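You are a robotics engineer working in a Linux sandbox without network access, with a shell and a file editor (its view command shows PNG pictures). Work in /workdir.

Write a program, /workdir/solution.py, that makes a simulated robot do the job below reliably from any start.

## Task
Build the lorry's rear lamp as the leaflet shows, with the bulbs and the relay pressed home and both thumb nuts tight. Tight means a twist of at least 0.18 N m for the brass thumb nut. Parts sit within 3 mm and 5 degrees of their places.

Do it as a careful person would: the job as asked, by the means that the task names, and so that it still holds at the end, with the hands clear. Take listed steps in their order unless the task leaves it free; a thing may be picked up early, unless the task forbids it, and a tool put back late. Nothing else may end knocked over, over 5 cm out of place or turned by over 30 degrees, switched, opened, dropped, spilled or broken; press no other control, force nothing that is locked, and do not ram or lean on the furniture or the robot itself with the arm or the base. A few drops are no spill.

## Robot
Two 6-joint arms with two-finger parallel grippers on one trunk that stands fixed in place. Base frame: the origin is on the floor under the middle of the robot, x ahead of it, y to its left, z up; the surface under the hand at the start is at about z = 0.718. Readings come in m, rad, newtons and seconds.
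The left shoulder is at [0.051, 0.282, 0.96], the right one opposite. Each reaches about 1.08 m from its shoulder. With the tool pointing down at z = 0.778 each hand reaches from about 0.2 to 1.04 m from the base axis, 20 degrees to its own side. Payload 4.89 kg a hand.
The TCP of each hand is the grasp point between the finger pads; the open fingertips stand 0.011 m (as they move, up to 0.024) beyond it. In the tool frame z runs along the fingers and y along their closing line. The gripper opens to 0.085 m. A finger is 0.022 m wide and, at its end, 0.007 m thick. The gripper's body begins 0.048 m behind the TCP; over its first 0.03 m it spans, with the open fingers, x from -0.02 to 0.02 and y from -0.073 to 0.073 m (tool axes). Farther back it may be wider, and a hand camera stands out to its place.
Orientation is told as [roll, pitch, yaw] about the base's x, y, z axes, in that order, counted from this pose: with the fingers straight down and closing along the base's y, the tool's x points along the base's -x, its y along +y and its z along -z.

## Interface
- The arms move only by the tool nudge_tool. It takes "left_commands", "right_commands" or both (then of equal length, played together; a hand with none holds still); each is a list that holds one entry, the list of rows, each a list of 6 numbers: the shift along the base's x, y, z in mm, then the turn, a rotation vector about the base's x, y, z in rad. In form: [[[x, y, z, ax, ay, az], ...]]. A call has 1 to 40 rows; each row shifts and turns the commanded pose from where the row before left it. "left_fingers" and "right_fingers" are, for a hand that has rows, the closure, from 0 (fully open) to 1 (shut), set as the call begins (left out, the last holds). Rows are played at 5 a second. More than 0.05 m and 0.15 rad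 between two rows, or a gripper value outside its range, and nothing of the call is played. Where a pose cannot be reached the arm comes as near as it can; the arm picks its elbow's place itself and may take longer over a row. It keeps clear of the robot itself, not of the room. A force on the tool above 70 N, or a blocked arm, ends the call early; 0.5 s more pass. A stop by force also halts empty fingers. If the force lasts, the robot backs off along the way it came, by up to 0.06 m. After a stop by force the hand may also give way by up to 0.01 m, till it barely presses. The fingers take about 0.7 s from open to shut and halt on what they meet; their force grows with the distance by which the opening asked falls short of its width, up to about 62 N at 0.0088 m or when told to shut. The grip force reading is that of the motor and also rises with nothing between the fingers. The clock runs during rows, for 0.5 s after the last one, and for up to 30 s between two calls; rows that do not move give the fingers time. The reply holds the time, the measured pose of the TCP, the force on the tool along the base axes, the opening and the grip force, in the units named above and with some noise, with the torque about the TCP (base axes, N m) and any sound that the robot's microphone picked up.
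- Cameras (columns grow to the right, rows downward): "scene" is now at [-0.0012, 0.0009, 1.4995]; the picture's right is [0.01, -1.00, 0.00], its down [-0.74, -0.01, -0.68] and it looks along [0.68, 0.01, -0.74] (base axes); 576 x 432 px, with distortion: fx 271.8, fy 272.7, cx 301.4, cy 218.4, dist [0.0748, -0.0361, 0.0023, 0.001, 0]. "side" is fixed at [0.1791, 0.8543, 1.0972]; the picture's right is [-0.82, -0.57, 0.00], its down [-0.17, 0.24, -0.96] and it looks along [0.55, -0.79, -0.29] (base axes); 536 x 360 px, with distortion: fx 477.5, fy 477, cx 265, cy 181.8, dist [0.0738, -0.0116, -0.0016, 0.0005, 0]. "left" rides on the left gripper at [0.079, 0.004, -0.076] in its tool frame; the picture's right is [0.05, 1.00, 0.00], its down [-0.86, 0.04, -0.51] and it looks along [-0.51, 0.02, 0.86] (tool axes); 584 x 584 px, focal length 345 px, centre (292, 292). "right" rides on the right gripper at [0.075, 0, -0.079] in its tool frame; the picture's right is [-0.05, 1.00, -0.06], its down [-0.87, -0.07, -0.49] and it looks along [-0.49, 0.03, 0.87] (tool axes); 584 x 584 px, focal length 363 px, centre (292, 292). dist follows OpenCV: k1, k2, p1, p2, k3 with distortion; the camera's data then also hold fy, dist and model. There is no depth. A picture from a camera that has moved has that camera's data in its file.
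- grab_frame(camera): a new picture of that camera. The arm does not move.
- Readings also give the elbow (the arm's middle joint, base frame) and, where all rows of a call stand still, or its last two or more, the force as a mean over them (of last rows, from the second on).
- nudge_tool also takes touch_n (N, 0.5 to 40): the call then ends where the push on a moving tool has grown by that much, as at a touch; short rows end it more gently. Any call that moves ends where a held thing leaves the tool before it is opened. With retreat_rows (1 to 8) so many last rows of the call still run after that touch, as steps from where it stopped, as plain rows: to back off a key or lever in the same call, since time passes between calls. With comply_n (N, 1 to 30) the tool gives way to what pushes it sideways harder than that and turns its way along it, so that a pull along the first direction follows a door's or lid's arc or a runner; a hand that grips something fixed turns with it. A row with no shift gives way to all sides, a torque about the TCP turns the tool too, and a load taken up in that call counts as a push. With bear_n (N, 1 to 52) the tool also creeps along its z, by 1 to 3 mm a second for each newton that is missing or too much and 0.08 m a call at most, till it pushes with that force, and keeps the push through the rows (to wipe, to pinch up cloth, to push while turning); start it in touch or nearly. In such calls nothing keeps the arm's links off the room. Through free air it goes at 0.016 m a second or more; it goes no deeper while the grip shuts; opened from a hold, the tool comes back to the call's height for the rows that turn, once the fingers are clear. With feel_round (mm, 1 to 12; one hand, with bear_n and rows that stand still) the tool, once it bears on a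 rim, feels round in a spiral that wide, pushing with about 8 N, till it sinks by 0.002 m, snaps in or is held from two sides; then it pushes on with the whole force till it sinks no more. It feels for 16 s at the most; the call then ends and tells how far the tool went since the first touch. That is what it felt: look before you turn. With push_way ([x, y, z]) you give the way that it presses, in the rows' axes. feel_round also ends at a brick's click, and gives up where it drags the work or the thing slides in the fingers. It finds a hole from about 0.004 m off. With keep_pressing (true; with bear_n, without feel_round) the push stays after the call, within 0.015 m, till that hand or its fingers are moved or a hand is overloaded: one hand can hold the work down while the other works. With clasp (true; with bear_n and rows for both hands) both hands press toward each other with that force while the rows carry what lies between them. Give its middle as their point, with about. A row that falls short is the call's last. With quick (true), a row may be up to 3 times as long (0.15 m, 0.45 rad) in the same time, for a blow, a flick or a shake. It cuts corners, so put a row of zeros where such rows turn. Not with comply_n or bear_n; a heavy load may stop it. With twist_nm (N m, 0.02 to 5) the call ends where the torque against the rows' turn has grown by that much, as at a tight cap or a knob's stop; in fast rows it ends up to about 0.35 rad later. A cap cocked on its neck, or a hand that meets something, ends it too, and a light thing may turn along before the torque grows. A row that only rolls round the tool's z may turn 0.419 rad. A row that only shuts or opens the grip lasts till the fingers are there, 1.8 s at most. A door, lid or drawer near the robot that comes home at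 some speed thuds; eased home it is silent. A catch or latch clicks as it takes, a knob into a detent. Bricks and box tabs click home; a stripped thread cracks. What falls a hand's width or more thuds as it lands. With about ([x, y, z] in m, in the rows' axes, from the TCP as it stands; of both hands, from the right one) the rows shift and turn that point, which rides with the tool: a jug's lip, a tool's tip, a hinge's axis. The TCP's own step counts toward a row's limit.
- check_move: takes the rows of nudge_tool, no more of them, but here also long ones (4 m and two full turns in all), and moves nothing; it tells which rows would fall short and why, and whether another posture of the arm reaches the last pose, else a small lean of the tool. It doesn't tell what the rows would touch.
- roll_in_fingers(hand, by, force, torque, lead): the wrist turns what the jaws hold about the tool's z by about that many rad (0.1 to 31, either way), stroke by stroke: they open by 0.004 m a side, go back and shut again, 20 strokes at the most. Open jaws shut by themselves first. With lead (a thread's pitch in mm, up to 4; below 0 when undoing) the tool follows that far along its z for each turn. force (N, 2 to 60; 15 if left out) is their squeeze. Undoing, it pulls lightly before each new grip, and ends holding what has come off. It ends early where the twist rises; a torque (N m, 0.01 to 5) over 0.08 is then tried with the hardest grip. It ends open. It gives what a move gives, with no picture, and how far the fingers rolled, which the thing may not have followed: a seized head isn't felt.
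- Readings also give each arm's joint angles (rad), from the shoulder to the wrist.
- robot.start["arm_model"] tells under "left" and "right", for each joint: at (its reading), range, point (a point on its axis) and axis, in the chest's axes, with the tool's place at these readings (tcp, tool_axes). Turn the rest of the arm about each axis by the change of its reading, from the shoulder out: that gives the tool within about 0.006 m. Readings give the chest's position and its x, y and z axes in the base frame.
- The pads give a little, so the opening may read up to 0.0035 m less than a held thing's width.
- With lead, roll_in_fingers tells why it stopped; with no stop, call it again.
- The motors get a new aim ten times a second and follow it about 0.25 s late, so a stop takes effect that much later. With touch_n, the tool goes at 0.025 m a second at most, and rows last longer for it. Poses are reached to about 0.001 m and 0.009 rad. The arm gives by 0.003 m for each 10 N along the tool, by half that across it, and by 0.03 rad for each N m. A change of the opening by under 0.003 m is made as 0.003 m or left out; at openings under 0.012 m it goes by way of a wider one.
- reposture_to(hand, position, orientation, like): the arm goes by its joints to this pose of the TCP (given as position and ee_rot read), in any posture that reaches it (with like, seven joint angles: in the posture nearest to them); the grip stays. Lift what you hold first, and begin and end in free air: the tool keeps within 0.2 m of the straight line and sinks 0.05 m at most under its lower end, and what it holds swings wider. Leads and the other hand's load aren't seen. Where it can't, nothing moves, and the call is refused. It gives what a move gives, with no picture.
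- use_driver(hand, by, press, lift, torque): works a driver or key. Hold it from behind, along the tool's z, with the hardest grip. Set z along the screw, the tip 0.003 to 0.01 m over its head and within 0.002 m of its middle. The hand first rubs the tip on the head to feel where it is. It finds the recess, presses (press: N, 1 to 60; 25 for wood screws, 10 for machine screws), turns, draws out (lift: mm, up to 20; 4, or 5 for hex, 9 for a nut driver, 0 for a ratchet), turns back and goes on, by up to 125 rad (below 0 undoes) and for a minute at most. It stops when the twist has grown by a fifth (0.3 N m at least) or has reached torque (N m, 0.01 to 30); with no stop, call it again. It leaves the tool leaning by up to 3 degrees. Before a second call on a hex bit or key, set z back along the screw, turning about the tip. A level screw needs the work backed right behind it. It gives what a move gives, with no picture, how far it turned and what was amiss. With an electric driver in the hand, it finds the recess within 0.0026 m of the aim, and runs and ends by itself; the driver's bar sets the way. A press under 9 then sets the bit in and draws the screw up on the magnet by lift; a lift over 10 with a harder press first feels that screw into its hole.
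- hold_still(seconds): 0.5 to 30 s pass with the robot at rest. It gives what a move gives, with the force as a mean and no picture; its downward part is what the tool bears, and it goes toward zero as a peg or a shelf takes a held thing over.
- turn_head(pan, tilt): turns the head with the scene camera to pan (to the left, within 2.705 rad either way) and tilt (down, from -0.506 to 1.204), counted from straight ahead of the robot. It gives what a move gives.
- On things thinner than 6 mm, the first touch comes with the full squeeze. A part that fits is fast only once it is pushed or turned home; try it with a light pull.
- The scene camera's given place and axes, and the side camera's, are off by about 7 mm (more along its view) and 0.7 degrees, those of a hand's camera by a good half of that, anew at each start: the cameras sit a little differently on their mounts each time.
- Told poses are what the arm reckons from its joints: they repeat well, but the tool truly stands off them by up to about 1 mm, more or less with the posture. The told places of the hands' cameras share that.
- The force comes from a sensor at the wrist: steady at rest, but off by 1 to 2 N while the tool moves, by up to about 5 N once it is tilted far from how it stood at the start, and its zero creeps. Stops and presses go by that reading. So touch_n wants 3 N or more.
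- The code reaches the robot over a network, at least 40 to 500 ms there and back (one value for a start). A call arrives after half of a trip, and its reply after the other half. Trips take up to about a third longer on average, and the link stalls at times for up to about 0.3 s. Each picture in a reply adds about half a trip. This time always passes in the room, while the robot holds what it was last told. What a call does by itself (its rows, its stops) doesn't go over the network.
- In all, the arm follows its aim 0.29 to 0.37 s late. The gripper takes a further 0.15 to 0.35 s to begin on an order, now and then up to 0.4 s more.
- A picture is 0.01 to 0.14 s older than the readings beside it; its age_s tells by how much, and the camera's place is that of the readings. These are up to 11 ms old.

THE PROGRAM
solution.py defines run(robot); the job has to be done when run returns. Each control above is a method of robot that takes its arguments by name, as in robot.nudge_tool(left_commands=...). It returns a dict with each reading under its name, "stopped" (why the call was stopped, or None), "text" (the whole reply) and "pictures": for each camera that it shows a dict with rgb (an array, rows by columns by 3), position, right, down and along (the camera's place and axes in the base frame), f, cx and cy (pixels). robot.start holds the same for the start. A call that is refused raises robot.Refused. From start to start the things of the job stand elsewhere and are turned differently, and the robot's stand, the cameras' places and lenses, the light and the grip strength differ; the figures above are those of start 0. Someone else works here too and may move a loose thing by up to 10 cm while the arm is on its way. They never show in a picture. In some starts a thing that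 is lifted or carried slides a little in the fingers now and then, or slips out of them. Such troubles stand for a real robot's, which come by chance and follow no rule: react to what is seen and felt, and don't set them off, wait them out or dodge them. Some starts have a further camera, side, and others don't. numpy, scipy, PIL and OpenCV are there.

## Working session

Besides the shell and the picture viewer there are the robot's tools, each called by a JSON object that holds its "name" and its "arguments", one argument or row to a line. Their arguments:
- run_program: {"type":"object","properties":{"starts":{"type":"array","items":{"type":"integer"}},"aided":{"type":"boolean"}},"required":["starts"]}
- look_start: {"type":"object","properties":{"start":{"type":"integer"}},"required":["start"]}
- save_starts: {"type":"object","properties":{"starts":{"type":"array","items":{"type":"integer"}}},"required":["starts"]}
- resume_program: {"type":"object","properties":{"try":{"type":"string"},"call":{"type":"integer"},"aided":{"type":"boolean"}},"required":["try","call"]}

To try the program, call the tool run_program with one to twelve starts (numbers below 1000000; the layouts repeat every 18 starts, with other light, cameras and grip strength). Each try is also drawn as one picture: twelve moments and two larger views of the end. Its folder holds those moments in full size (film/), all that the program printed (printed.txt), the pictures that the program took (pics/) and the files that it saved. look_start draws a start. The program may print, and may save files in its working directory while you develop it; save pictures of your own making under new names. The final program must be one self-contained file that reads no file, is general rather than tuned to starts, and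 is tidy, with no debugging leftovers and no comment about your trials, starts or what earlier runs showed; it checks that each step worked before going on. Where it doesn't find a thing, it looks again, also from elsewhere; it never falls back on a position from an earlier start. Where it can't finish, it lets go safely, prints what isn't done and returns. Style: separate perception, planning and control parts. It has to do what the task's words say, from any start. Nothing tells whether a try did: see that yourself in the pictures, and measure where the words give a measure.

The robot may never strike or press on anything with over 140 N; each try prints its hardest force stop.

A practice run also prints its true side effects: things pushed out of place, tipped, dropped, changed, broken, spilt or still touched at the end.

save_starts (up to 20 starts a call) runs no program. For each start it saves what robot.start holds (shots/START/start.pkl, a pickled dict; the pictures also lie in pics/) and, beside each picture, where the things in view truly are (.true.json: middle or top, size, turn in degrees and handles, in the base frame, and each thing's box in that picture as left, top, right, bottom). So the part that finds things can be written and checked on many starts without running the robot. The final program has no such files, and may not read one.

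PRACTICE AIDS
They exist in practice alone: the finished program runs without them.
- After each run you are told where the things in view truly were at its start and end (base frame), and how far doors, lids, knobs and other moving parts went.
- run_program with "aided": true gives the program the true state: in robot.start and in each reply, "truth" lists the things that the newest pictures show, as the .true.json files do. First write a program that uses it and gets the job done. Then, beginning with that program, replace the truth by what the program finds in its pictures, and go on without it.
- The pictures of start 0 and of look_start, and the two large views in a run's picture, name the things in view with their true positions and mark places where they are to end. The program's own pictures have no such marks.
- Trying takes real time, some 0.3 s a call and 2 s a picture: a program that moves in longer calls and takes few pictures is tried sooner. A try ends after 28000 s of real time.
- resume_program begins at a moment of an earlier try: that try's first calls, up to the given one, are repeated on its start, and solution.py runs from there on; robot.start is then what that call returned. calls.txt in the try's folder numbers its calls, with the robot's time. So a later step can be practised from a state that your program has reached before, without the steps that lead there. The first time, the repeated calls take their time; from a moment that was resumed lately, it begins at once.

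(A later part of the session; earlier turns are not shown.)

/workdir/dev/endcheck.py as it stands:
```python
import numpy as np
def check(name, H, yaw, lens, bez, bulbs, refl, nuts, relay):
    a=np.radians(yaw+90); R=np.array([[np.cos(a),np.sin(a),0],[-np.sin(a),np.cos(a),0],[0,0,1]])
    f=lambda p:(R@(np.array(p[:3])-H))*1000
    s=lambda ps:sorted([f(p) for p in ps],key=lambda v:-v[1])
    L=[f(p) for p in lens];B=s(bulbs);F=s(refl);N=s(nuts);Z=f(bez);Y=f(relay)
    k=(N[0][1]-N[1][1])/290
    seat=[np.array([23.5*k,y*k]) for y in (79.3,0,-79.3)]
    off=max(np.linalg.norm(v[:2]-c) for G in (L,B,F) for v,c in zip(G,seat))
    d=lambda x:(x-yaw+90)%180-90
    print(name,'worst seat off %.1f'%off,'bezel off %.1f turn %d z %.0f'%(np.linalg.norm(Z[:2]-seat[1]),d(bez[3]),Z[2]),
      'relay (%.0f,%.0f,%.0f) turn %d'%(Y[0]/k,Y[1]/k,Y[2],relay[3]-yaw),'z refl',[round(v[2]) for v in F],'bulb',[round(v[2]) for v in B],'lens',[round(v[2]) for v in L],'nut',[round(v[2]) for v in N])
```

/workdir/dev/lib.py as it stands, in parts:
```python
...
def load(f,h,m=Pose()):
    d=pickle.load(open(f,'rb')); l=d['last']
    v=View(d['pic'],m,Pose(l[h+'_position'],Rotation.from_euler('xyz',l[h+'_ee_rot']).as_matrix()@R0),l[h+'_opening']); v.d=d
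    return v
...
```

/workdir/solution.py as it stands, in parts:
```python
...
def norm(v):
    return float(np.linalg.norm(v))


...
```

```bash
cd /workdir && cat > /tmp/c40.py <<'EOF'
exec(open('/workdir/dev/endcheck.py').read())
check(248,[.763,-.004,.744],-87,[[.782,.075,.766],[.787,-.002,.766],[.79,-.08,.766]],[.787,-.002,.748,93],[[.787,-.003,.762],[.783,.075,.762],[.791,-.08,.762]],[[.783,.075,.751],[.786,-.003,.751],[.791,-.08,.751]],[[.779,.139,.76],[.794,-.144,.76]],[.725,-.045,.756,-88])
check(249,[.735,-.014,.748],-94,[[.764,.063,.771],[.758,-.016,.771],[.753,-.095,.771]],[.759,-.015,.752,86],[[.752,-.094,.766],[.758,-.015,.766],[.764,.063,.766]],[[.764,.063,.756],[.752,-.094,.756],[.758,-.015,.756]],[[.748,-.159,.764],[.769,.128,.764]],[.691,-.05,.76,-94])
check(250,[.79,-.024,.75],-93,[[.819,.053,.772],[.814,-.025,.772],[.809,-.102,.772]],[.814,-.025,.754,-93],[[.819,.053,.768],[.814,-.025,.768],[.809,-.103,.768]],[[.809,-.103,.757],[.819,.053,.757],[.814,-.025,.757]],[[.805,-.168,.766],[.823,.118,.766]],[.747,-.06,.762,-94])
check(251,[.701,.113,.75],-87,[[.719,.19,.772],[.723,.115,.772],[.727,.04,.772]],[.724,.115,.754,-87],[[.727,.039,.768],[.72,.19,.768],[.724,.115,.768]],[[.72,.19,.758],[.727,.04,.758],[.724,.115,.758]],[[.73,-.023,.766],[.717,.252,.766]],[.663,.074,.762,-87])
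check(252,[.737,.006,.747],-85,[[.752,.085,.768],[.759,.009,.768],[.766,-.067,.768]],[.759,.009,.75,-85],[[.759,.008,.764],[.766,-.068,.764],[.752,.084,.764]],[[.752,.084,.754],[.766,-.067,.754],[.759,.008,.754]],[[.772,-.13,.762],[.746,.146,.762]],[.701,-.036,.758,-85])
check(253,[.703,-.115,.748],-84,[[.718,-.037,.77],[.727,-.112,.77],[.736,-.185,.77]],[.727,-.112,.752,-84],[[.718,-.037,.766],[.726,-.112,.766],[.735,-.186,.766]],[[.718,-.037,.756],[.735,-.186,.756],[.727,-.112,.756]],[[.711,.024,.764],[.742,-.247,.764]],[.669,-.156,.76,-84])
check(254,[.78,-.062,.742],-93,[[.807,.017,.764],[.804,-.063,.764],[.802,-.143,.764]],[.805,-.062,.746,88],[[.804,-.063,.76],[.808,.017,.76],[.801,-.142,.76]],[[.804,-.063,.749],[.801,-.142,.749],[.808,.017,.749]],[[.81,.082,.758],[.798,-.208,.758]],[.737,-.1,.754,-93])
check(255,[.686,-.109,.744],-93,[[.715,-.03,.767],[.71,-.11,.767],[.706,-.19,.767]],[.71,-.11,.748,87],[[.714,-.03,.763],[.706,-.19,.763],[.71,-.11,.763]],[[.706,-.19,.752],[.715,-.031,.752],[.71,-.11,.752]],[[.718,.035,.761],[.702,-.256,.761]],[.642,-.147,.757,-93])
check(256,[.775,.036,.746],-86,[[.794,.115,.768],[.799,.038,.768],[.804,-.04,.768]],[.799,.037,.75,94],[[.793,.116,.764],[.804,-.04,.764],[.799,.038,.764]],[[.799,.038,.753],[.793,.116,.753],[.804,-.04,.753]],[[.789,.18,.762],[.809,-.105,.762]],[.737,-.006,.758,-86])
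check(257,[.753,-.011,.744],-95,[[.783,.066,.766],[.776,-.012,.766],[.771,-.091,.766]],[.777,-.012,.748,86],[[.771,-.091,.762],[.777,-.013,.762],[.783,.066,.762]],[[.77,-.091,.751],[.777,-.013,.751],[.783,.066,.751]],[[.789,.131,.76],[.766,-.156,.76]],[.709,-.047,.756,-94])
check(258,[.658,.154,.744],-91,[[.683,.231,.766],[.681,.155,.766],[.68,.078,.766]],[.681,.154,.748,89],[[.682,.154,.762],[.68,.078,.762],[.683,.23,.762]],[[.681,.154,.752],[.68,.078,.752],[.683,.23,.752]],[[.679,.015,.76],[.684,.293,.76]],[.618,.117,.756,-91])
check(259,[.691,-.001,.747],-92,[[.716,.078,.77],[.714,-.001,.77],[.713,-.08,.77]],[.715,-.001,.751,88],[[.717,.078,.766],[.714,-.001,.766],[.712,-.08,.766]],[[.712,-.08,.755],[.717,.078,.755],[.714,-.002,.755]],[[.718,.143,.763],[.71,-.145,.763]],[.648,-.039,.759,-91])
EOF
python3 /tmp/c40.py; cat dev/mont.py; ls runs/040_start256/pics | wc -l;  ls runs/040_start256/pics | head -12; cat runs/040_start256/pics/$(ls runs/040_start256/pics | grep json | sed -n 10p)
```

```text
248 worst seat off 1.3 bezel off 1.3 turn 0 z 4 relay (-41,-40,12) turn -1 z refl [7, 7, 7] bulb [18, 18, 18] lens [22, 22, 22] nut [16, 16]
249 worst seat off 0.9 bezel off 1.0 turn 0 z 4 relay (-42,-39,12) turn 0 z refl [8, 8, 8] bulb [18, 18, 18] lens [23, 23, 23] nut [16, 16]
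250 worst seat off 1.7 bezel off 0.8 turn 0 z 4 relay (-42,-39,12) turn -1 z refl [7, 7, 7] bulb [18, 18, 18] lens [22, 22, 22] nut [16, 16]
251 worst seat off 1.1 bezel off 1.1 turn 0 z 4 relay (-42,-39,12) turn 0 z refl [8, 8, 8] bulb [18, 18, 18] lens [22, 22, 22] nut [16, 16]
252 worst seat off 1.7 bezel off 1.1 turn 0 z 3 relay (-41,-40,11) turn 0 z refl [7, 7, 7] bulb [17, 17, 17] lens [21, 21, 21] nut [15, 15]
253 worst seat off 3.7 bezel off 2.1 turn 0 z 4 relay (-41,-40,12) turn 0 z refl [8, 8, 8] bulb [18, 18, 18] lens [22, 22, 22] nut [16, 16]
254 worst seat off 2.7 bezel off 2.0 turn 1 z 4 relay (-41,-40,12) turn 0 z refl [7, 7, 7] bulb [18, 18, 18] lens [22, 22, 22] nut [16, 16]
255 worst seat off 1.4 bezel off 0.5 turn 0 z 4 relay (-42,-40,13) turn 0 z refl [8, 8, 8] bulb [19, 19, 19] lens [23, 23, 23] nut [17, 17]
256 worst seat off 1.5 bezel off 1.1 turn 0 z 4 relay (-41,-40,12) turn 0 z refl [7, 7, 7] bulb [18, 18, 18] lens [22, 22, 22] nut [16, 16]
257 worst seat off 1.7 bezel off 1.3 turn 1 z 4 relay (-41,-40,12) turn 1 z refl [7, 7, 7] bulb [18, 18, 18] lens [22, 22, 22] nut [16, 16]
258 worst seat off 1.8 bezel off 0.6 turn 0 z 4 relay (-41,-39,12) turn 0 z refl [8, 8, 8] bulb [18, 18, 18] lens [22, 22, 22] nut [16, 16]
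259 worst seat off 1.5 bezel off 1.1 turn 0 z 4 relay (-42,-40,12) turn 1 z refl [8, 8, 8] bulb [19, 19, 19] lens [23, 23, 23] nut [16, 16]
import sys,glob,os,cv2,numpy as np
run,lo,hi=sys.argv[1],int(sys.argv[2]),int(sys.argv[3]); W=int(sys.argv[4]) if len(sys.argv)>4 else 330; C=int(sys.argv[5]) if len(sys.argv)>5 else 5
fs=[f for f in sorted(glob.glob(f'runs/{run}/pics/*.png')) if lo<=int(os.path.basename(f).split('_')[0])<=hi]
ims=[]
for f in fs:
    im=cv2.resize(cv2.imread(f),(W,W),interpolation=cv2.INTER_AREA); cv2.putText(im,os.path.basename(f)[:-4],(3,14),0,0.5,(0,255,255),1); ims.append(im)
while len(ims)%C: ims.append(np.zeros_like(ims[0]))
cv2.imwrite('/tmp/m.png',np.vstack([np.hstack(ims[i:i+C]) for i in range(0,len(ims),C)]))
294
000_left.json
000_left.png
000_right.json
000_right.png
000_scene.json
000_scene.png
000_side.json
000_side.png
004_scene.json
004_scene.png
006_right.json
006_right.png
{"position": [0.724, -0.0211, 1.0062], "right": [-0.9843, 0.1691, -0.0503], "down": [0.136, 0.909, 0.394], "along": [0.1124, 0.381, -0.9177], "f": 352.1, "cx": 292.0, "cy": 292.0, "age_s": 0.081}
```

```bash
cd /workdir && cat src/m_scout.py
```

```text
# ======================================================================================
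# Control: looking round
# ======================================================================================

class Scout:
    """Takes the cameras to where they are needed and keeps the site up to date."""

    # For the left hand: x and y in the housing's drawing, distance, yaw, tilts about the base's x and y, picture row.
    CALIBRATION = [(-20, 0, 0.30, 0, 0, 0, 0.0), (-20, 0, 0.25, 0, 0, -22, -0.25), (-20, 0, 0.25, 0, -25, 0, -0.25),
                   (-20, 0, 0.21, 0, 0, 0, -0.45), (-20, 0, 0.27, -80, 0, 0, -0.25), (-20, 0, 0.25, -150, 0, 0, -0.25),
                   (-20, 0, 0.25, -40, 0, 15, -0.25), (-20, 0, 0.25, 70, 0, 0, -0.25),
                   (-30, -170, 0.35, 0, 0, 15, -0.2), (-220, -120, 0.35, 0, 0, 15, -0.2),
                   (-220, 80, 0.35, 0, 0, 15, -0.2)]
    SURVEY = [(-60, 130), (-60, -190), (-260, -170), (-430, -150), (-430, 50), (-250, 40), (-290, 240), (-440, 240)]

    def __init__(self, robot, arms):
        self.robot, self.arms, self.site = robot, arms, None

    def look(self, hand, target, distance, yaw=0, tilt=(0, 0), row=-0.25):
        """A list of one view of the target, or of none if the hand can't get one."""
        mirror = hand.arm.outward[1]
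        tool = plan_view(hand.arm, hand.camera, self.site, target, distance, mirror * yaw * DEG,
                         np.array([mirror * tilt[0], tilt[1], 0]) * DEG, row)
        if tool is None:
            return []
        try:
            self.arms.travel(hand, tool, self.site.skyline(), OPEN)
        except Mishap:
            return []
        return [hand.look()]

    def overview(self):
        """The head camera's picture, with the arms out of the way, and the housing's rough pose in it."""
        for hand in self.arms.hands:
            self.arms.park(hand)
        for head in (None, (0.0, 0.85), (0.25, 0.75), (-0.25, 0.95)):
            if head:
                self.robot.turn_head(pan=head[0], tilt=head[1])
            view = View(self.robot.grab_frame(camera="scene")["pictures"]["scene"])
            pose, score = spot_housing(view, TABLE_HEIGHT + 0.02)
            if score > 0.4:
                return view, pose
        raise Trouble("the lamp's housing is not to be seen")

    def measure_housing(self, hand):
        """Calibrates a hand's camera on the housing. Gives the housing's pose and the kit's scale."""
        guess = self.site.housing
        for farther in (0.0, 0.04, 0.02):
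            views = []
            for x, y, distance, yaw, *tilt, row in self.CALIBRATION:
                target = guess.to_world(np.array([hand.arm.outward[1] * x, y, 0]) * self.site.kit.mm)
                views += self.look(hand, target, distance + farther, yaw, tilt, row)
            hand.mount_error, pose, scale, scores = calibrate(views, guess)
            if (scores > 0.35).sum() >= 7:
                return pose, scale
            guess = self.overview()[1]
        raise Trouble("the lamp's housing can't be measured")

    def set_up(self):
        """Finds the housing, what stands round it, and the parts."""
        overview, pose = self.overview()
        self.site, views = Site(pose, Kit(0.97)), []
        for hand in reversed(self.arms.hands):
            pose, scale = self.measure_housing(hand)
            if not views:
                self.site = Site(pose, Kit(scale))
            elif norm(self.site.frame.p - pose.p) < 4 * MM:
                hand.bias = self.site.frame.p - pose.p
                hand.aim = hand.aim.shifted(hand.bias)
                frame = Pose(self.site.frame.p, turn(EZ * bearing(pose.x + self.site.frame.x)))
                self.site = Site(frame, Kit((scale + self.site.kit.scale) / 2))
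            self.arms.skyline = self.site.skyline()
            views += self.survey(hand)
        site = self.site
        site.leaflet = find_leaflet(site, best_views(views, site.at(0, 230).p, 0.2, 8))
        site.cloth = find_cloth(site, overview)
        self.follow_housing()
        self.take_stock(views, site.parts)

    def take_stock(self, views, parts):
        """Finds these parts afresh, kind by kind, in views of the whole table."""
        site = self.site
        for part in parts:
            part.pose = None
        for thorough, kind in itertools.product((False, True), dict.fromkeys(part.kind for part in site.parts)):
            missing = [part for part in parts if part.kind is kind and not part.pose]
            tiles = self.tiles(site.cradle.p, 0.16) if kind is site.kit.bezel and not thorough else self.tiles()
            if missing:
                find_parts(site, missing, views, tiles, thorough)

    def follow_housing(self):
        """Looks whether the housing, which lies loose, has moved, and notes where to."""
        site = self.site
        for reach in (0.0, 0.03, 0.12):
            views = self.look(self.arms.working, site.housing.p, 0.28 + 0.5 * reach, row=-0.15)
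            pose = housing_near(site, views, reach)
            if pose:
                if norm(pose.p - site.housing.p) > 0.4 * MM or angle_between(pose.x, site.housing.x) > 0.15 * DEG:
                    site.move_housing(pose)
                return
        raise Trouble("the lamp's housing is no longer to be seen")

    def survey(self, hand, yaw=0):
        return [view for x, y in self.SURVEY
                for view in self.look(hand, self.site.at(hand.arm.outward[1] * x, y, -15).p, 0.3, yaw, (0, 15), -0.2)]

    def tiles(self, near=np.zeros(3), within=np.inf):
        """The middles of squares that cover the table, or the part of it near a point."""
        spots = [self.site.at(x, y).p for x in range(-495, 590, 90) for y in range(-300, 420, 90)
                 if abs(x) > 160 or y < 250]
        return [self.site.floor(spot) for spot in spots if norm(flat(spot - near)) < within]

    def whereabouts(self, part, last):
        """Where a part may be: where it last was, the likeliest places round there, then those all over the table."""
        for attempt in range(0 if last else 2, 5):
            if attempt < 2:
                yield last
                hand, spot = self.arms.nearest(last.p), self.site.floor(part.kind.middle(last))
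                views = [view for yaw, tilt in ((-45, 15), (45, 15), (0, -10))
                         for view in self.look(hand, spot, 0.3, yaw + 50 * attempt, (0, tilt), -0.15)]
                tiles = self.tiles(spot, 0.19)
            else:
                views = [view for hand in self.arms.hands for view in self.survey(hand, 30 * (attempt % 3 - 1))]
                tiles = self.tiles()
                self.take_stock(views, [part] + [other for other in self.site.parts if not other.seated])
                if part.pose:
                    yield part.pose
            for thorough in (False, True):
                for pose, _ in candidates(self.site, [part], views, tiles, thorough)[:2]:
                    yield pose

    def close_ups(self, part, aside):
        """A steep view of a part, and a slanting one from about the side on which its tilt shows best."""
        hand, distance = self.arms.nearest(part.middle), 0.175 + 0.55 * part.kind.radius
        across = hand.arm.outward[1] * wrap(2 * bearing(part.pose.z) + np.pi) / 2 / DEG
        yaw = aside + (across if abs(part.pose.z[2]) < 0.7 else 30)
        slanting = self.look(hand, part.middle, distance + 0.02, yaw, (0, -20), -0.2)
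        return self.look(hand, part.middle, distance, yaw - np.copysign(70, yaw), (0, 0), -0.3) + slanting

    def inspect(self, part, earlier_looks):
        """Measures a part from close by, each time from other sides, and searches for it if it isn't where it was."""
        tried = []
        for guess in self.whereabouts(part, part.pose):
            spot = part.kind.middle(guess)
            looks = sum(norm(spot - other) < 0.008 for other in tried)
            part.pose = guess
            views = self.close_ups(part, (0, -25, 25)[(earlier_looks + looks) % 3]) if looks < 3 else []
            part.pose = examine(self.site, part, views) if views else None
            if part.pose:
                examine_neighbours(self.site, part, views)
                return
            tried.append(spot)
        raise Trouble(f"a {part.kind.name} is not to be found")

    def sees_in(self, part, seat, height=0.0):
        """Whether the working hand, from where it is, sees the part at this height in its seat."""
        view = self.arms.working.look()
        self.follow_housing()
        part.pose = seat.at(height)
        return seen_at(self.site.kit, part.kind, part.pose, mask_lenses(self.site, part, view))

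    def check_lenses(self):
        """Looks whether all the lenses are still in their seats, and notes any that isn't as loose."""
        kit = self.site.kit
        lenses = [part for part in self.site.parts if part.kind is kit.lens]
        views = self.look(self.arms.working, self.site.housing.p, 0.28, row=-0.15)
        for lens in lenses:
            if not (views and seen_at(kit, kit.lens, lens.pose, views[0]) and has_colour(kit, lens, lens.pose, views)):
                seat, lens.seat = lens.seat, None
                self.inspect(lens, 0)
                lens.seat = seat if lens.is_in(seat) else None
        return all(lens.seated for lens in lenses)
```

```bash
cd /workdir && cmp solution.py runs/040_start259/solution.py && cmp solution.py runs/039_start236/solution.py && echo "solution.py is the one that ran"
cat > /tmp/studs.py <<'EOF'
import numpy as np
def check(name,H,yaw,lens,bez,bulbs,refl,nuts,relay):
    s=lambda ps:sorted([np.array(p[:2])*1000 for p in ps],key=lambda v:-v[1])
    a,b=s(nuts); mid=(a+b)/2; k=np.linalg.norm(a-b)/290; ey=(a-b)/np.linalg.norm(a-b); ex=np.array([ey[1],-ey[0]])
    seats=[mid+ey*y*k for y in (79.3,0,-79.3)]
    L=[np.array(p[:2])*1000 for p in lens]
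    o=lambda G:max(np.linalg.norm(v-c) for v,c in zip(G,seats))
    r=np.array(relay[:2])*1000-mid
    moved=mid-ex*23.5*k-np.array(H[:2])*1000
    print(name,'lens %.1f bulb %.1f refl %.1f bezel %.1f relay (%.1f,%.1f) | studs vs housing at start: %.1f mm, %.1f deg'%(o(L),o(s(bulbs)),o(s(refl)),np.linalg.norm(np.array(bez[:2])*1000-mid),r@ex/k,r@ey/k,np.linalg.norm(moved),np.degrees(np.arctan2(-ey[1],-ey[0]))-yaw))
for f in ('/tmp/c39.py','/tmp/c40.py'): exec(''.join(open(f).readlines()[1:]))
EOF
python3 /tmp/studs.py
cat > dev/where.py <<'EOF'
import sys,glob,json,os,numpy as np
for run in sys.argv[1:]:
    out=[]
    for f in sorted(glob.glob(f'/workdir/runs/{run}/pics/*.json')):
        n,cam=os.path.basename(f)[:-5].split('_')
        if cam not in('left','right') or int(n)<84: continue
        d=json.load(open(f)); p=np.array(d['position']); v=np.array(d['along'])-0.2*np.array(d['down'])
        q=p+v*(0.74-p[2])/v[2]
        out.append('%s%s(%.0f,%.0f)'%(n,cam[0],q[0]*100,q[1]*100))
    print(run,len(out),' '.join(out))
EOF
for d in runs/039_* runs/040_*; do echo -n "${d#runs/0??_start}:$(ls $d/pics | grep -c '_\(left\|right\).png') "; done; echo; python3 dev/where.py 040_start256 040_start255 039_start239
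```

```text
solution.py is the one that ran
236 lens 1.5 bulb 0.8 refl 0.8 bezel 1.0 relay (-65.4,-39.7) | studs vs housing at start: 0.5 mm, 0.6 deg
237 lens 1.1 bulb 0.5 refl 1.1 bezel 0.5 relay (-65.6,-40.0) | studs vs housing at start: 0.5 mm, -0.1 deg
238 lens 0.7 bulb 0.7 refl 1.1 bezel 0.5 relay (-65.9,-39.6) | studs vs housing at start: 0.9 mm, 0.0 deg
239 lens 1.2 bulb 1.1 refl 1.2 bezel 1.5 relay (-66.3,-39.8) | studs vs housing at start: 1.6 mm, 0.4 deg
240 lens 0.8 bulb 1.0 refl 0.7 bezel 0.5 relay (-66.1,-39.6) | studs vs housing at start: 1.6 mm, -0.2 deg
241 lens 1.1 bulb 0.7 refl 1.2 bezel 0.7 relay (-65.5,-39.7) | studs vs housing at start: 0.2 mm, 0.2 deg
242 lens 0.5 bulb 0.5 refl 0.5 bezel 0.5 relay (-65.4,-39.9) | studs vs housing at start: 0.5 mm, 0.6 deg
243 lens 1.2 bulb 0.7 refl 1.1 bezel 0.5 relay (-65.4,-40.2) | studs vs housing at start: 1.1 mm, -0.2 deg
244 lens 1.1 bulb 1.1 refl 1.1 bezel 0.5 relay (-65.4,-40.5) | studs vs housing at start: 0.8 mm, -0.2 deg
245 lens 0.8 bulb 0.8 refl 0.8 bezel 1.1 relay (-65.7,-39.0) | studs vs housing at start: 0.8 mm, -0.1 deg
246 lens 0.5 bulb 1.0 refl 1.0 bezel 1.1 relay (-66.0,-39.7) | studs vs housing at start: 0.7 mm, 0.1 deg
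247 lens 1.2 bulb 0.2 refl 0.9 bezel 0.0 relay (-65.6,-39.9) | studs vs housing at start: 0.4 mm, 0.3 deg
248 lens 0.7 bulb 0.7 refl 0.7 bezel 0.7 relay (-65.1,-40.1) | studs vs housing at start: 0.6 mm, 0.0 deg
249 lens 1.0 bulb 0.8 refl 0.8 bezel 0.7 relay (-65.3,-39.6) | studs vs housing at start: 0.3 mm, -0.2 deg
250 lens 1.2 bulb 0.2 refl 0.2 bezel 0.0 relay (-65.4,-39.6) | studs vs housing at start: 0.9 mm, -0.6 deg
251 lens 1.0 bulb 0.7 refl 0.7 bezel 0.7 relay (-65.7,-39.6) | studs vs housing at start: 0.5 mm, -0.3 deg
252 lens 1.5 bulb 0.5 refl 0.5 bezel 1.0 relay (-64.7,-40.1) | studs vs housing at start: 0.4 mm, 0.4 deg
253 lens 1.2 bulb 0.7 refl 0.7 bezel 0.7 relay (-66.1,-40.1) | studs vs housing at start: 1.8 mm, 0.5 deg
254 lens 1.5 bulb 1.0 refl 1.0 bezel 1.4 relay (-65.4,-39.7) | studs vs housing at start: 0.5 mm, 0.6 deg
255 lens 1.1 bulb 1.0 refl 0.6 bezel 0.5 relay (-65.6,-40.0) | studs vs housing at start: 0.5 mm, -0.1 deg
256 lens 0.6 bulb 0.8 refl 0.8 bezel 0.5 relay (-65.9,-39.6) | studs vs housing at start: 0.9 mm, 0.0 deg
257 lens 1.6 bulb 0.8 refl 1.2 bezel 0.7 relay (-66.0,-40.1) | studs vs housing at start: 1.3 mm, 0.4 deg
258 lens 1.1 bulb 0.5 refl 0.5 bezel 0.5 relay (-65.5,-39.8) | studs vs housing at start: 1.1 mm, -0.0 deg
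259 lens 1.2 bulb 0.8 refl 1.0 bezel 1.0 relay (-65.3,-40.1) | studs vs housing at start: 0.7 mm, 0.4 deg
236:134 237:132 238:131 239:132 240:134 241:131 242:125 243:134 244:128 245:137 246:128 247:125 248:137 249:140 250:130 251:131 252:135 253:134 254:134 255:146 256:144 257:128 258:125 259:131 
040_start256 112 084l(89,10) 086l(59,8) 088l(59,28) 091l(60,44) 093l(79,46) 096l(80,28) 098l(98,33) 100l(97,48) 103l(76,4) 106l(84,50) 108l(86,49) 111l(80,48) 124l(75,13) 126l(76,4) 128l(83,34) 130l(84,33) 136l(83,29) 152l(76,6) 154l(76,4) 156l(96,43) 159l(97,42) 163l(93,40) 176l(79,-2) 178l(76,4) 180l(67,45) 182l(69,46) 188l(60,49) 206l(79,11) 209l(76,4) 226l(76,12) 228l(76,4) 230l(71,23) 232l(73,24) 236l(74,31) 251l(80,3) 253l(76,4) 274l(76,4) 276l(76,4) 279l(77,24) 281l(79,25) 286l(77,29) 299l(55,24) 301l(57,25) 303l(55,32) 319l(81,-5) 322l(76,4) 341l(77,-3) 343l(76,4) 346r(74,-21) 348r(75,-18) 353r(70,-22) 365r(78,9) 367r(76,3) 369r(87,-36) 371r(88,-34) 374r(83,-31) 385r(79,1) 387r(76,4) 389r(63,-6) 392r(64,-4) 395r(58,-9) 406r(79,-9) 408r(76,4) 411r(92,7) 413r(94,8) 417l(89,10) 429l(76,4) 431l(87,5) 433l(88,3) 435l(86,7) 437l(86,5) 439l(85,6) 442l(92,6) 444l(93,4) 446l(95,2) 453l(76,7) 461l(76,8) 463l(76,4) 465l(80,4) 467l(83,3) 469l(76,3) 472r(106,-25) 474r(107,-25) 476r(100,-29) 490r(76,17) 492r(76,3) 517l(75,19) 519l(76,4) 522r(84,-18) 524r(86,-17) 527r(79,-21) 541r(81,-16) 543r(76,4) 563r(76,-8) 565r(76,4) 567r(94,-35) 569r(96,-36) 572r(89,-38) 587r(59,-29) 589r(61,-30) 592r(50,-31) 606r(59,-30) 608r(61,-29) 610r(55,-27) 691r(76,4) 693r(58,-3) 695r(59,-2) 701r(55,-8) 717r(69,-2) 719r(76,4) 740r(70,-3) 742r(76,4)
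040_start255 111 086l(56,33) 088l(76,31) 090l(74,14) 093l(93,17) 095l(94,31) 098l(67,-11) 101l(82,20) 103l(83,19) 106l(78,18) 123l(69,-0) 125l(67,-11) 128l(83,33) 130l(85,32) 133l(79,33) 146l(69,-8) 148l(67,-11) 151l(71,33) 153l(72,32) 156l(66,33) 173l(69,-16) 175l(67,-11) 178l(38,5) 180l(37,3) 182l(35,6) 184l(35,4) 186l(33,5) 189l(54,2) 191l(56,2) 198r(51,-1) 210r(65,1) 212r(67,-11) 232r(68,-4) 234r(67,-11) 238l(66,9) 240l(68,9) 243r(61,16) 255r(72,-10) 258r(67,-11) 279r(68,-11) 281r(67,-11) 284l(92,16) 286l(94,17) 292l(89,20) 307l(49,17) 309l(51,17) 315r(41,18) 329r(71,-18) 331r(67,-11) 349r(67,-19) 351r(67,-11) 353r(75,-40) 355r(76,-37) 360r(70,-38) 375r(69,-4) 377r(67,-11) 379r(60,-48) 382r(61,-46) 385r(55,-46) 402r(68,-13) 404r(67,-11) 406r(42,-19) 408r(43,-17) 410r(37,-19) 426r(68,-21) 428r(67,-11) 430r(85,-10) 432r(87,-9) 434r(81,-13) 444r(69,-13) 451r(68,-14) 453r(67,-11) 455r(72,-11) 457r(72,-9) 460r(67,-11) 462r(78,-28) 464r(80,-28) 469r(74,-28) 482r(70,1) 484r(67,-11) 509r(68,4) 511r(67,-11) 513r(86,-33) 515r(88,-32) 517r(82,-33) 528r(68,-29) 531r(67,-11) 552r(67,-26) 554r(67,-11) 556r(90,-47) 558r(91,-46) 560r(86,-45) 563r(67,-11) 565r(90,-48) 567r(91,-47) 569r(88,-48) 571r(89,-46) 573r(87,-47) 575r(94,-52) 577r(96,-54) 583r(91,-50) 595r(67,-11) 597r(93,-52) 599r(95,-53) 604r(90,-54) 618r(45,-43) 620r(47,-43) 623r(40,-37) 637r(64,-14) 639r(67,-11) 657r(61,-15) 659r(67,-11)
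039_start239 100 084l(88,4) 086l(57,6) 088l(61,26) 091l(64,42) 093l(84,41) 095l(81,23) 098l(100,26) 100l(102,40) 103l(74,-1) 106l(94,22) 108l(95,21) 112l(87,22) 128l(74,11) 130l(74,-1) 133l(77,45) 135l(79,44) 137l(72,44) 153l(75,4) 156l(74,-1) 158l(67,37) 160l(68,35) 164l(61,37) 181l(74,-4) 183l(74,-1) 185l(80,34) 187l(82,33) 191l(73,31) 206l(79,7) 208l(74,-1) 226l(73,9) 228l(74,-1) 230l(84,18) 232l(85,17) 238l(78,18) 253l(69,-15) 255l(74,-1) 273l(73,1) 276l(74,-1) 278l(70,24) 280l(71,25) 282l(66,17) 295l(57,27) 297l(59,27) 300l(47,28) 313l(75,-8) 315l(74,-1) 334l(72,-7) 336l(74,-1) 340r(82,-36) 342r(83,-34) 347r(76,-36) 359r(75,3) 361r(74,-1) 363r(65,-34) 365r(66,-31) 368r(59,-34) 381r(75,-6) 383r(74,-1) 385r(63,-22) 387r(64,-20) 390r(57,-22) 401r(75,-16) 403r(74,-1) 405r(91,-3) 407r(94,-1) 410r(91,-8) 417r(77,-4) 426r(76,-5) 428r(74,-1) 431r(78,-1) 433r(79,1) 435r(74,-1) 437r(97,-34) 439r(98,-34) 442r(91,-36) 454r(80,9) 456r(74,-1) 479l(73,13) 481l(74,-1) 484r(90,-38) 486r(91,-37) 488r(86,-34) 500r(75,-21) 502r(74,-1) 518r(72,-18) 520r(74,-1) 522r(88,-44) 525r(90,-44) 527r(93,-38) 540r(52,-32) 542r(53,-30) 547r(46,-32) 615r(74,-1) 617r(55,-5) 619r(56,-4) 624r(51,-10) 637r(66,-6) 639r(74,-1) 658r(67,-8) 660r(74,-1)
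```

```bash
cd /workdir && python3 - <<'EOF'
import glob,cv2,numpy as np
ims=[]
for d in sorted(glob.glob('runs/039_*')+glob.glob('runs/040_*')):
    f=sorted(glob.glob(d+'/pics/*.png'))[-1]
    im=cv2.imread(f)[70:400,20:564]; im=cv2.resize(im,(400,243),interpolation=cv2.INTER_AREA)
    cv2.putText(im,d[-3:],(3,16),0,0.6,(0,255,255),2); ims.append(im)
cv2.imwrite('/tmp/ends.png',np.vstack([np.hstack(ims[i:i+4]) for i in range(0,24,4)]))
EOF
```

```text
(no output)
```

View /tmp/ends.png

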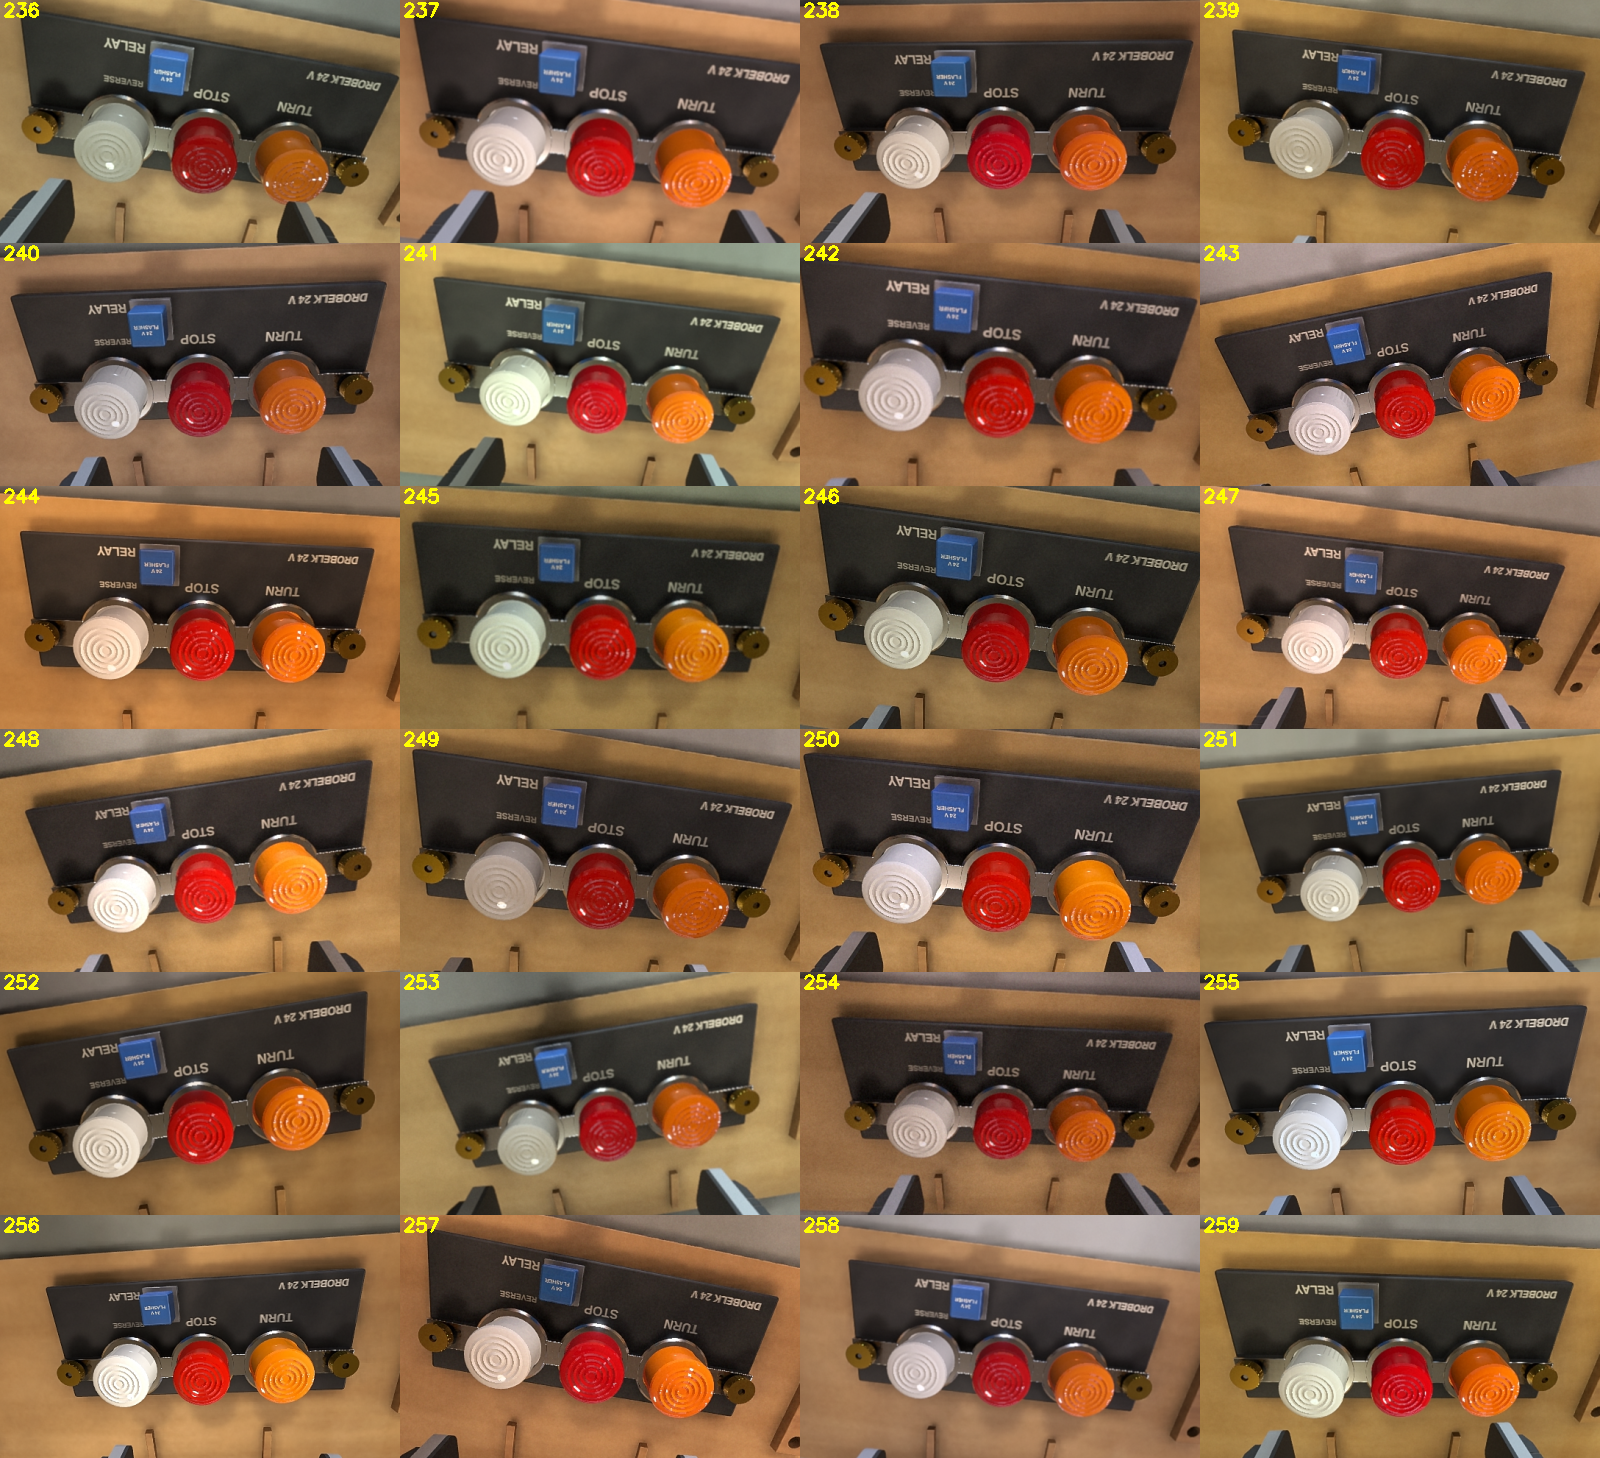

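```bash
cd /workdir && cat > /tmp/retries.py <<'EOF'
import glob,json,os,numpy as np
for run in sorted(glob.glob('/workdir/runs/039_*')+glob.glob('/workdir/runs/040_*')):
    rows=[]
    for f in sorted(glob.glob(run+'/pics/*.json')):
        n,cam=os.path.basename(f)[:-5].split('_')
        if cam not in('left','right'): continue
        d=json.load(open(f)); p=np.array(d['position']); v=np.array(d['along'])-0.15*np.array(d['down']); v/=np.linalg.norm(v)
        rows.append((int(n),p,p+v*0.28))
    H=rows[-1][2]
    isH=[np.linalg.norm(r[2]-H)<0.012 for r in rows]
    first=next(i for i,r in enumerate(rows) if isH[i] and r[0]>85)
    s=''
    for i in range(first,len(rows)):
        gap=rows[i][0]-rows[i-1][0]
        s+=('[%d@%d]'%(gap,rows[i][0]) if gap>27 else '_' if gap>9 else '')+('H ' if isH[i] else 'o')
    print(run[-3:],s)
EOF
python3 /tmp/retries.py
python3 dev/mont.py 040_start256 411 469 260 7; cp /tmp/m.png /tmp/m1.png; python3 dev/mont.py 040_start256 567 719 260 7; cp /tmp/m.png /tmp/m2.png; python3 dev/mont.py 040_start255 556 604 260 7; cp /tmp/m.png /tmp/m3.png
python3 -c "
import cv2,numpy as np
cv2.imwrite('/tmp/m.png',np.vstack([cv2.imread('/tmp/m%d.png'%i)[:520] for i in (1,2,3)]))"
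```

```text
236 H ooo_oH ooo_oH ooo_oH ooo_oH _oH ooo_ooo_oH _oH ooo_ooo_oH _oH ooo_oH ooo_oH ooo_oH ooo_ooH ooH ooo_oH _oH ooo_oH _oH ooo_ooo_ooo_oH _oH 
237 H ooo_oH ooo_oH ooo_oH ooo_oH _oH ooo_oH _oH ooo_ooo_oH _oH ooo_oH ooo_oH ooo_oH ooo_H oooooH ooH ooo_oH _oH ooo_oH _oH ooo_ooo_oH _oH 
238 H ooo_oH ooo_oH ooo_oH ooo_oH _oH ooo_oH _oH ooo_ooo_oH _oH ooo_oH ooo_oH ooo_oH oooooH ooH ooo_oH _oH ooo_oH _oH ooo_ooo_ooo_oH _oH 
239 H ooo_oH ooo_oH ooo_oH ooo_oH _oH ooo_oH _oH ooo_ooo_oH _oH ooo_oH ooo_oH ooo_oH oooooH ooH ooo_oH _oH ooo_oH _oH ooo_ooo[68@615]H ooo_oH _oH 
240 H ooo_oH ooo_oH ooo_oH ooo_oH _oH ooo_oH _oH ooo_oH _oH ooo_oH ooo_oH ooo_oH oooooH ooH ooo_oH _oH oooH oooooooo_oH _oH ooo_ooo_oH _oH 
241 H ooo_oH ooo_oH ooo_oH ooo_oH _oH ooo[34@258]oH _oH ooo_ooo_oH _oH ooo_oH ooo_oH ooo_oH oooooH ooH ooo_oH _oH ooo_oH _oH ooo_ooo_ooo_oH _oH 
242 H ooo_oH ooo_oH ooo_oH ooo_oH _oH ooo_oH _oH ooo_oH _oH ooo_oH ooo_oH ooo_oH oooooH ooH ooo_oH _oH ooo_oH _oH ooo_ooo_oH _oH 
243 H ooo_oH ooo_oH ooo_oH ooo_oH _oH ooo_oH _oH ooo_oH _oH ooo_oH ooo_oH ooo_oH oooooH ooH ooo_oH _oH ooo_oH _oH oooH oooooooo_ooo_oH _oH 
244 H ooo_oH ooo_oH ooo_oH ooo_oH _oH ooo_oH _oH ooo_ooo_oH _oH ooo_oH ooo_oH ooo_oH ooo_ooH ooH ooo_oH _oH ooo_oH _oH ooo_ooo_oH _oH 
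245 H ooo_oH ooo_oH ooo_oH ooo_oH _oH ooo_oH _oH ooo_oH _oH ooo_oH oooH oooooooo_oH ooo_oH oooooH ooH ooo_oH _oH ooo_oH _oH ooo_ooo_ooo_oH _oH 
246 H ooo_oH ooo_oH ooo_oH ooo_oH _oH ooo[38@262]oH _oH ooo_ooo_oH _oH ooo_oH ooo_oH ooo_oH ooo_ooH ooH ooo_oH _oH ooo_oH _oH ooo_ooo_oH _oH 
247 H ooo_oH ooo_oH ooo_oH ooo_oH _oH ooo_oH _oH ooo_oH _oH ooo_oH ooo_oH ooo_oH oooo_oH ooH ooo_oH _oH ooo_oH _oH ooo_ooo_oH _oH 
248 H ooo_oH ooo_oH ooo_oH ooo_oH _oH ooo_oH _oH ooo_oH _oH ooo_oH ooo_oH ooo_oH ooo_ooH ooH ooo_oH _oH oooH oooooooo_oH _oH ooo_ooo_ooo_oH _oH 
249 H ooo_oH ooo_oH ooo_oH ooo_oH _oH ooo_oH _oH ooo_ooo_oH _oH ooo_oH ooo_oH oooH oooooooo_oH oooooH ooH ooo_oH _oH ooo_oH _oH ooo_ooo_ooo_oH _oH 
250 H ooo_oH ooo_oH ooo[35@189]oH ooo_oH _oH ooo_oH _oH oooooooo_oH _oH ooo_oH ooo_oH ooo_oH oooooH ooH ooo_oH [28@481]oH ooo_oH _oH ooo_ooo_oH _oH 
251 H ooo_oH ooo_oH ooo_oH ooo_oH _oH ooo_oH _oH ooo_ooo_oH _oH ooo_oH ooo_oH ooo_oH ooo_ooH ooH ooo_oH _oH ooo_oH _oH ooo_ooo_ooo_oH _oH 
252 H ooo_oH ooo_oH ooo_oH ooo_oH _oH ooo_ooo_oH _oH oooH ooo_ooo_oH _oH ooo_oH ooo_oH ooo_oH oooooH ooH ooo_oH _oH ooo_oH _oH ooo_ooo_oH _oH 
253 H ooo_oH oooH oooooooo_oH ooo_oH ooo_oH _oH ooo_oH _oH ooo_oH _oH ooo_oH ooo_oH ooo_oH ooo_ooH ooH ooo_oH _oH ooo_oH _oH ooo_ooo_oH _oH 
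254 H ooo_oH ooo_oH ooo_oH ooo_oH _oH ooo_ooo_oH _oH ooo_ooo_oH _oH ooo_oH ooo_oH ooo_oH oooooH ooH ooo_oH _oH ooo_oH _oH ooo_ooo_ooo_oH _oH 
255 H ooo_oH ooo_oH ooo_oH oooooooo_oH _oH ooo_oH _oH ooo_ooo_oH _oH ooo_oH ooo_oH ooo_oH ooo_ooH ooH ooo_oH _oH ooo_oH _oH oooH oooooooo_H ooo_ooo_oH _oH 
256 H ooo_oH ooo_oH ooo_oH ooo_oH _oH ooo_oH _oH ooo_ooo_oH _oH ooo_oH ooo_oH ooo_oH ooo_H ooooooooooH ooH ooo_oH _oH ooo_oH _oH ooo_ooo_ooo[81@691]H ooo_oH _oH 
257 H ooo_oH ooo_oH ooo_oH ooo_oH _oH ooo_oH _oH ooo_ooo_oH _oH ooo_oH ooo_oH ooo_oH oooooH ooH ooo_oH _oH ooo_oH _oH ooo_ooo_oH _oH 
258 H ooo_oH ooo_oH ooo_oH ooo_oH _oH ooo_oH _oH ooo_oH _oH ooo_oH ooo_oH ooo_oH ooo_ooH ooH ooo_oH _oH ooo_oH _oH ooo_ooo_oH _oH 
259 H ooo_oH ooo_oH ooo_oH ooo_oH _oH ooo_oH _oH ooo_ooo_oH _oH ooo_oH ooo_oH ooo_oH ooo_ooH ooH ooo_oH _oH ooo_oH _oH ooo_ooo_ooo_oH _oH 
```

View /tmp/m.png

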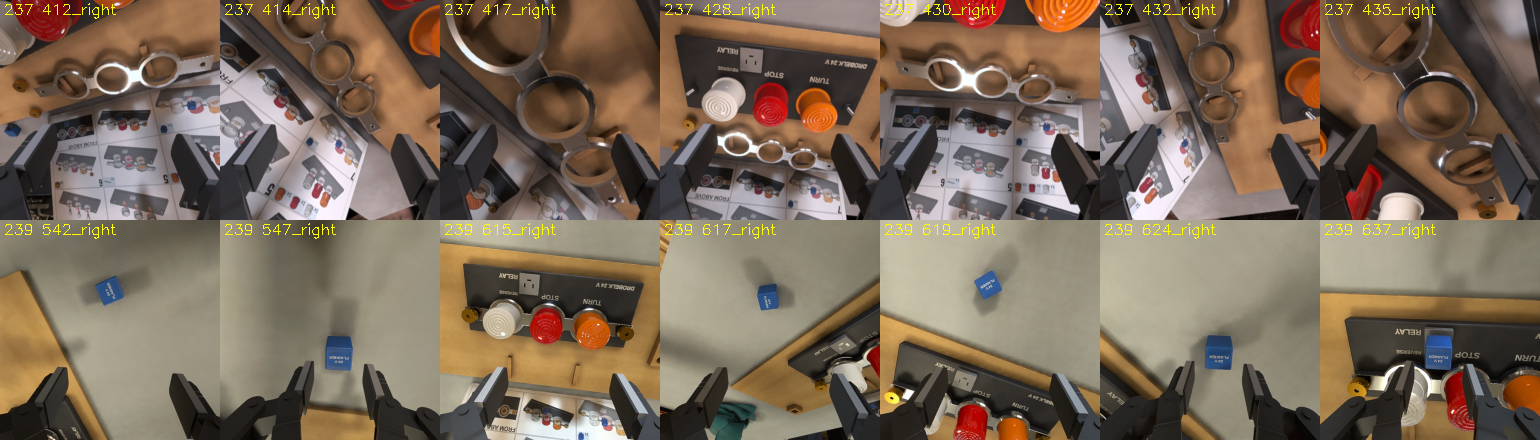

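```bash
cd /workdir && cmp solution.py runs/040_start259/solution.py && echo "solution.py unchanged since the runs" && python3 -m py_compile solution.py && echo compiles && grep -c "truth\|open(\|imwrite\|pickle" solution.py
python3 - <<'EOF'
import glob,json,os,cv2,numpy as np
def pics(run): return [f for f in sorted(glob.glob(f'runs/{run}/pics/*.png')) if f.endswith(('left.png','right.png'))]
num=lambda f:int(os.path.basename(f).split('_')[0])
def aim(f):
    d=json.load(open(f[:-3]+'json')); p=np.array(d['position']); v=np.array(d['along'])-0.2*np.array(d['down']); return (p+v*(0.74-p[2])/v[2])[:2]
a=pics('039_start237'); i=next(k for k,f in enumerate(a) if num(f)>300 and np.linalg.norm(aim(f)-[.847,-.103])<0.03)
b=[f for f in pics('039_start239') if 542<=num(f)<=637]
def tile(f):
    im=cv2.resize(cv2.imread(f),(220,220),interpolation=cv2.INTER_AREA); cv2.putText(im,f.split('/')[1][-3:]+' '+os.path.basename(f)[:-4],(3,14),0,0.5,(0,255,255),1); return im
cv2.imwrite('/tmp/m.png',np.vstack([np.hstack([tile(f) for f in a[i:i+7]]),np.hstack([tile(f) for f in b[:7]])]))
EOF
```

```text
solution.py unchanged since the runs
compiles
0
```

View /tmp/m.png

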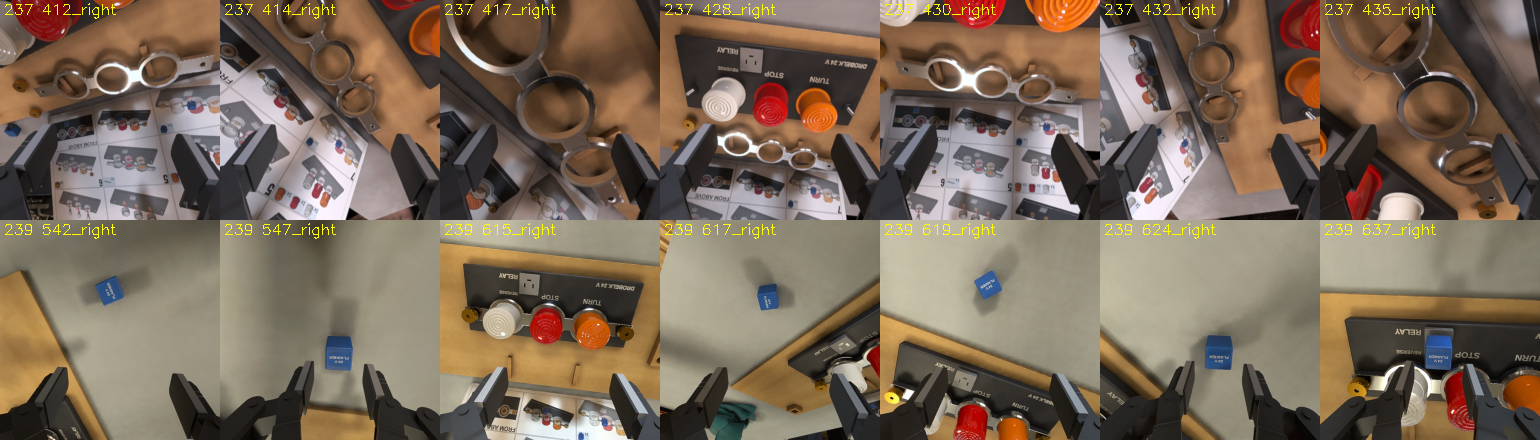

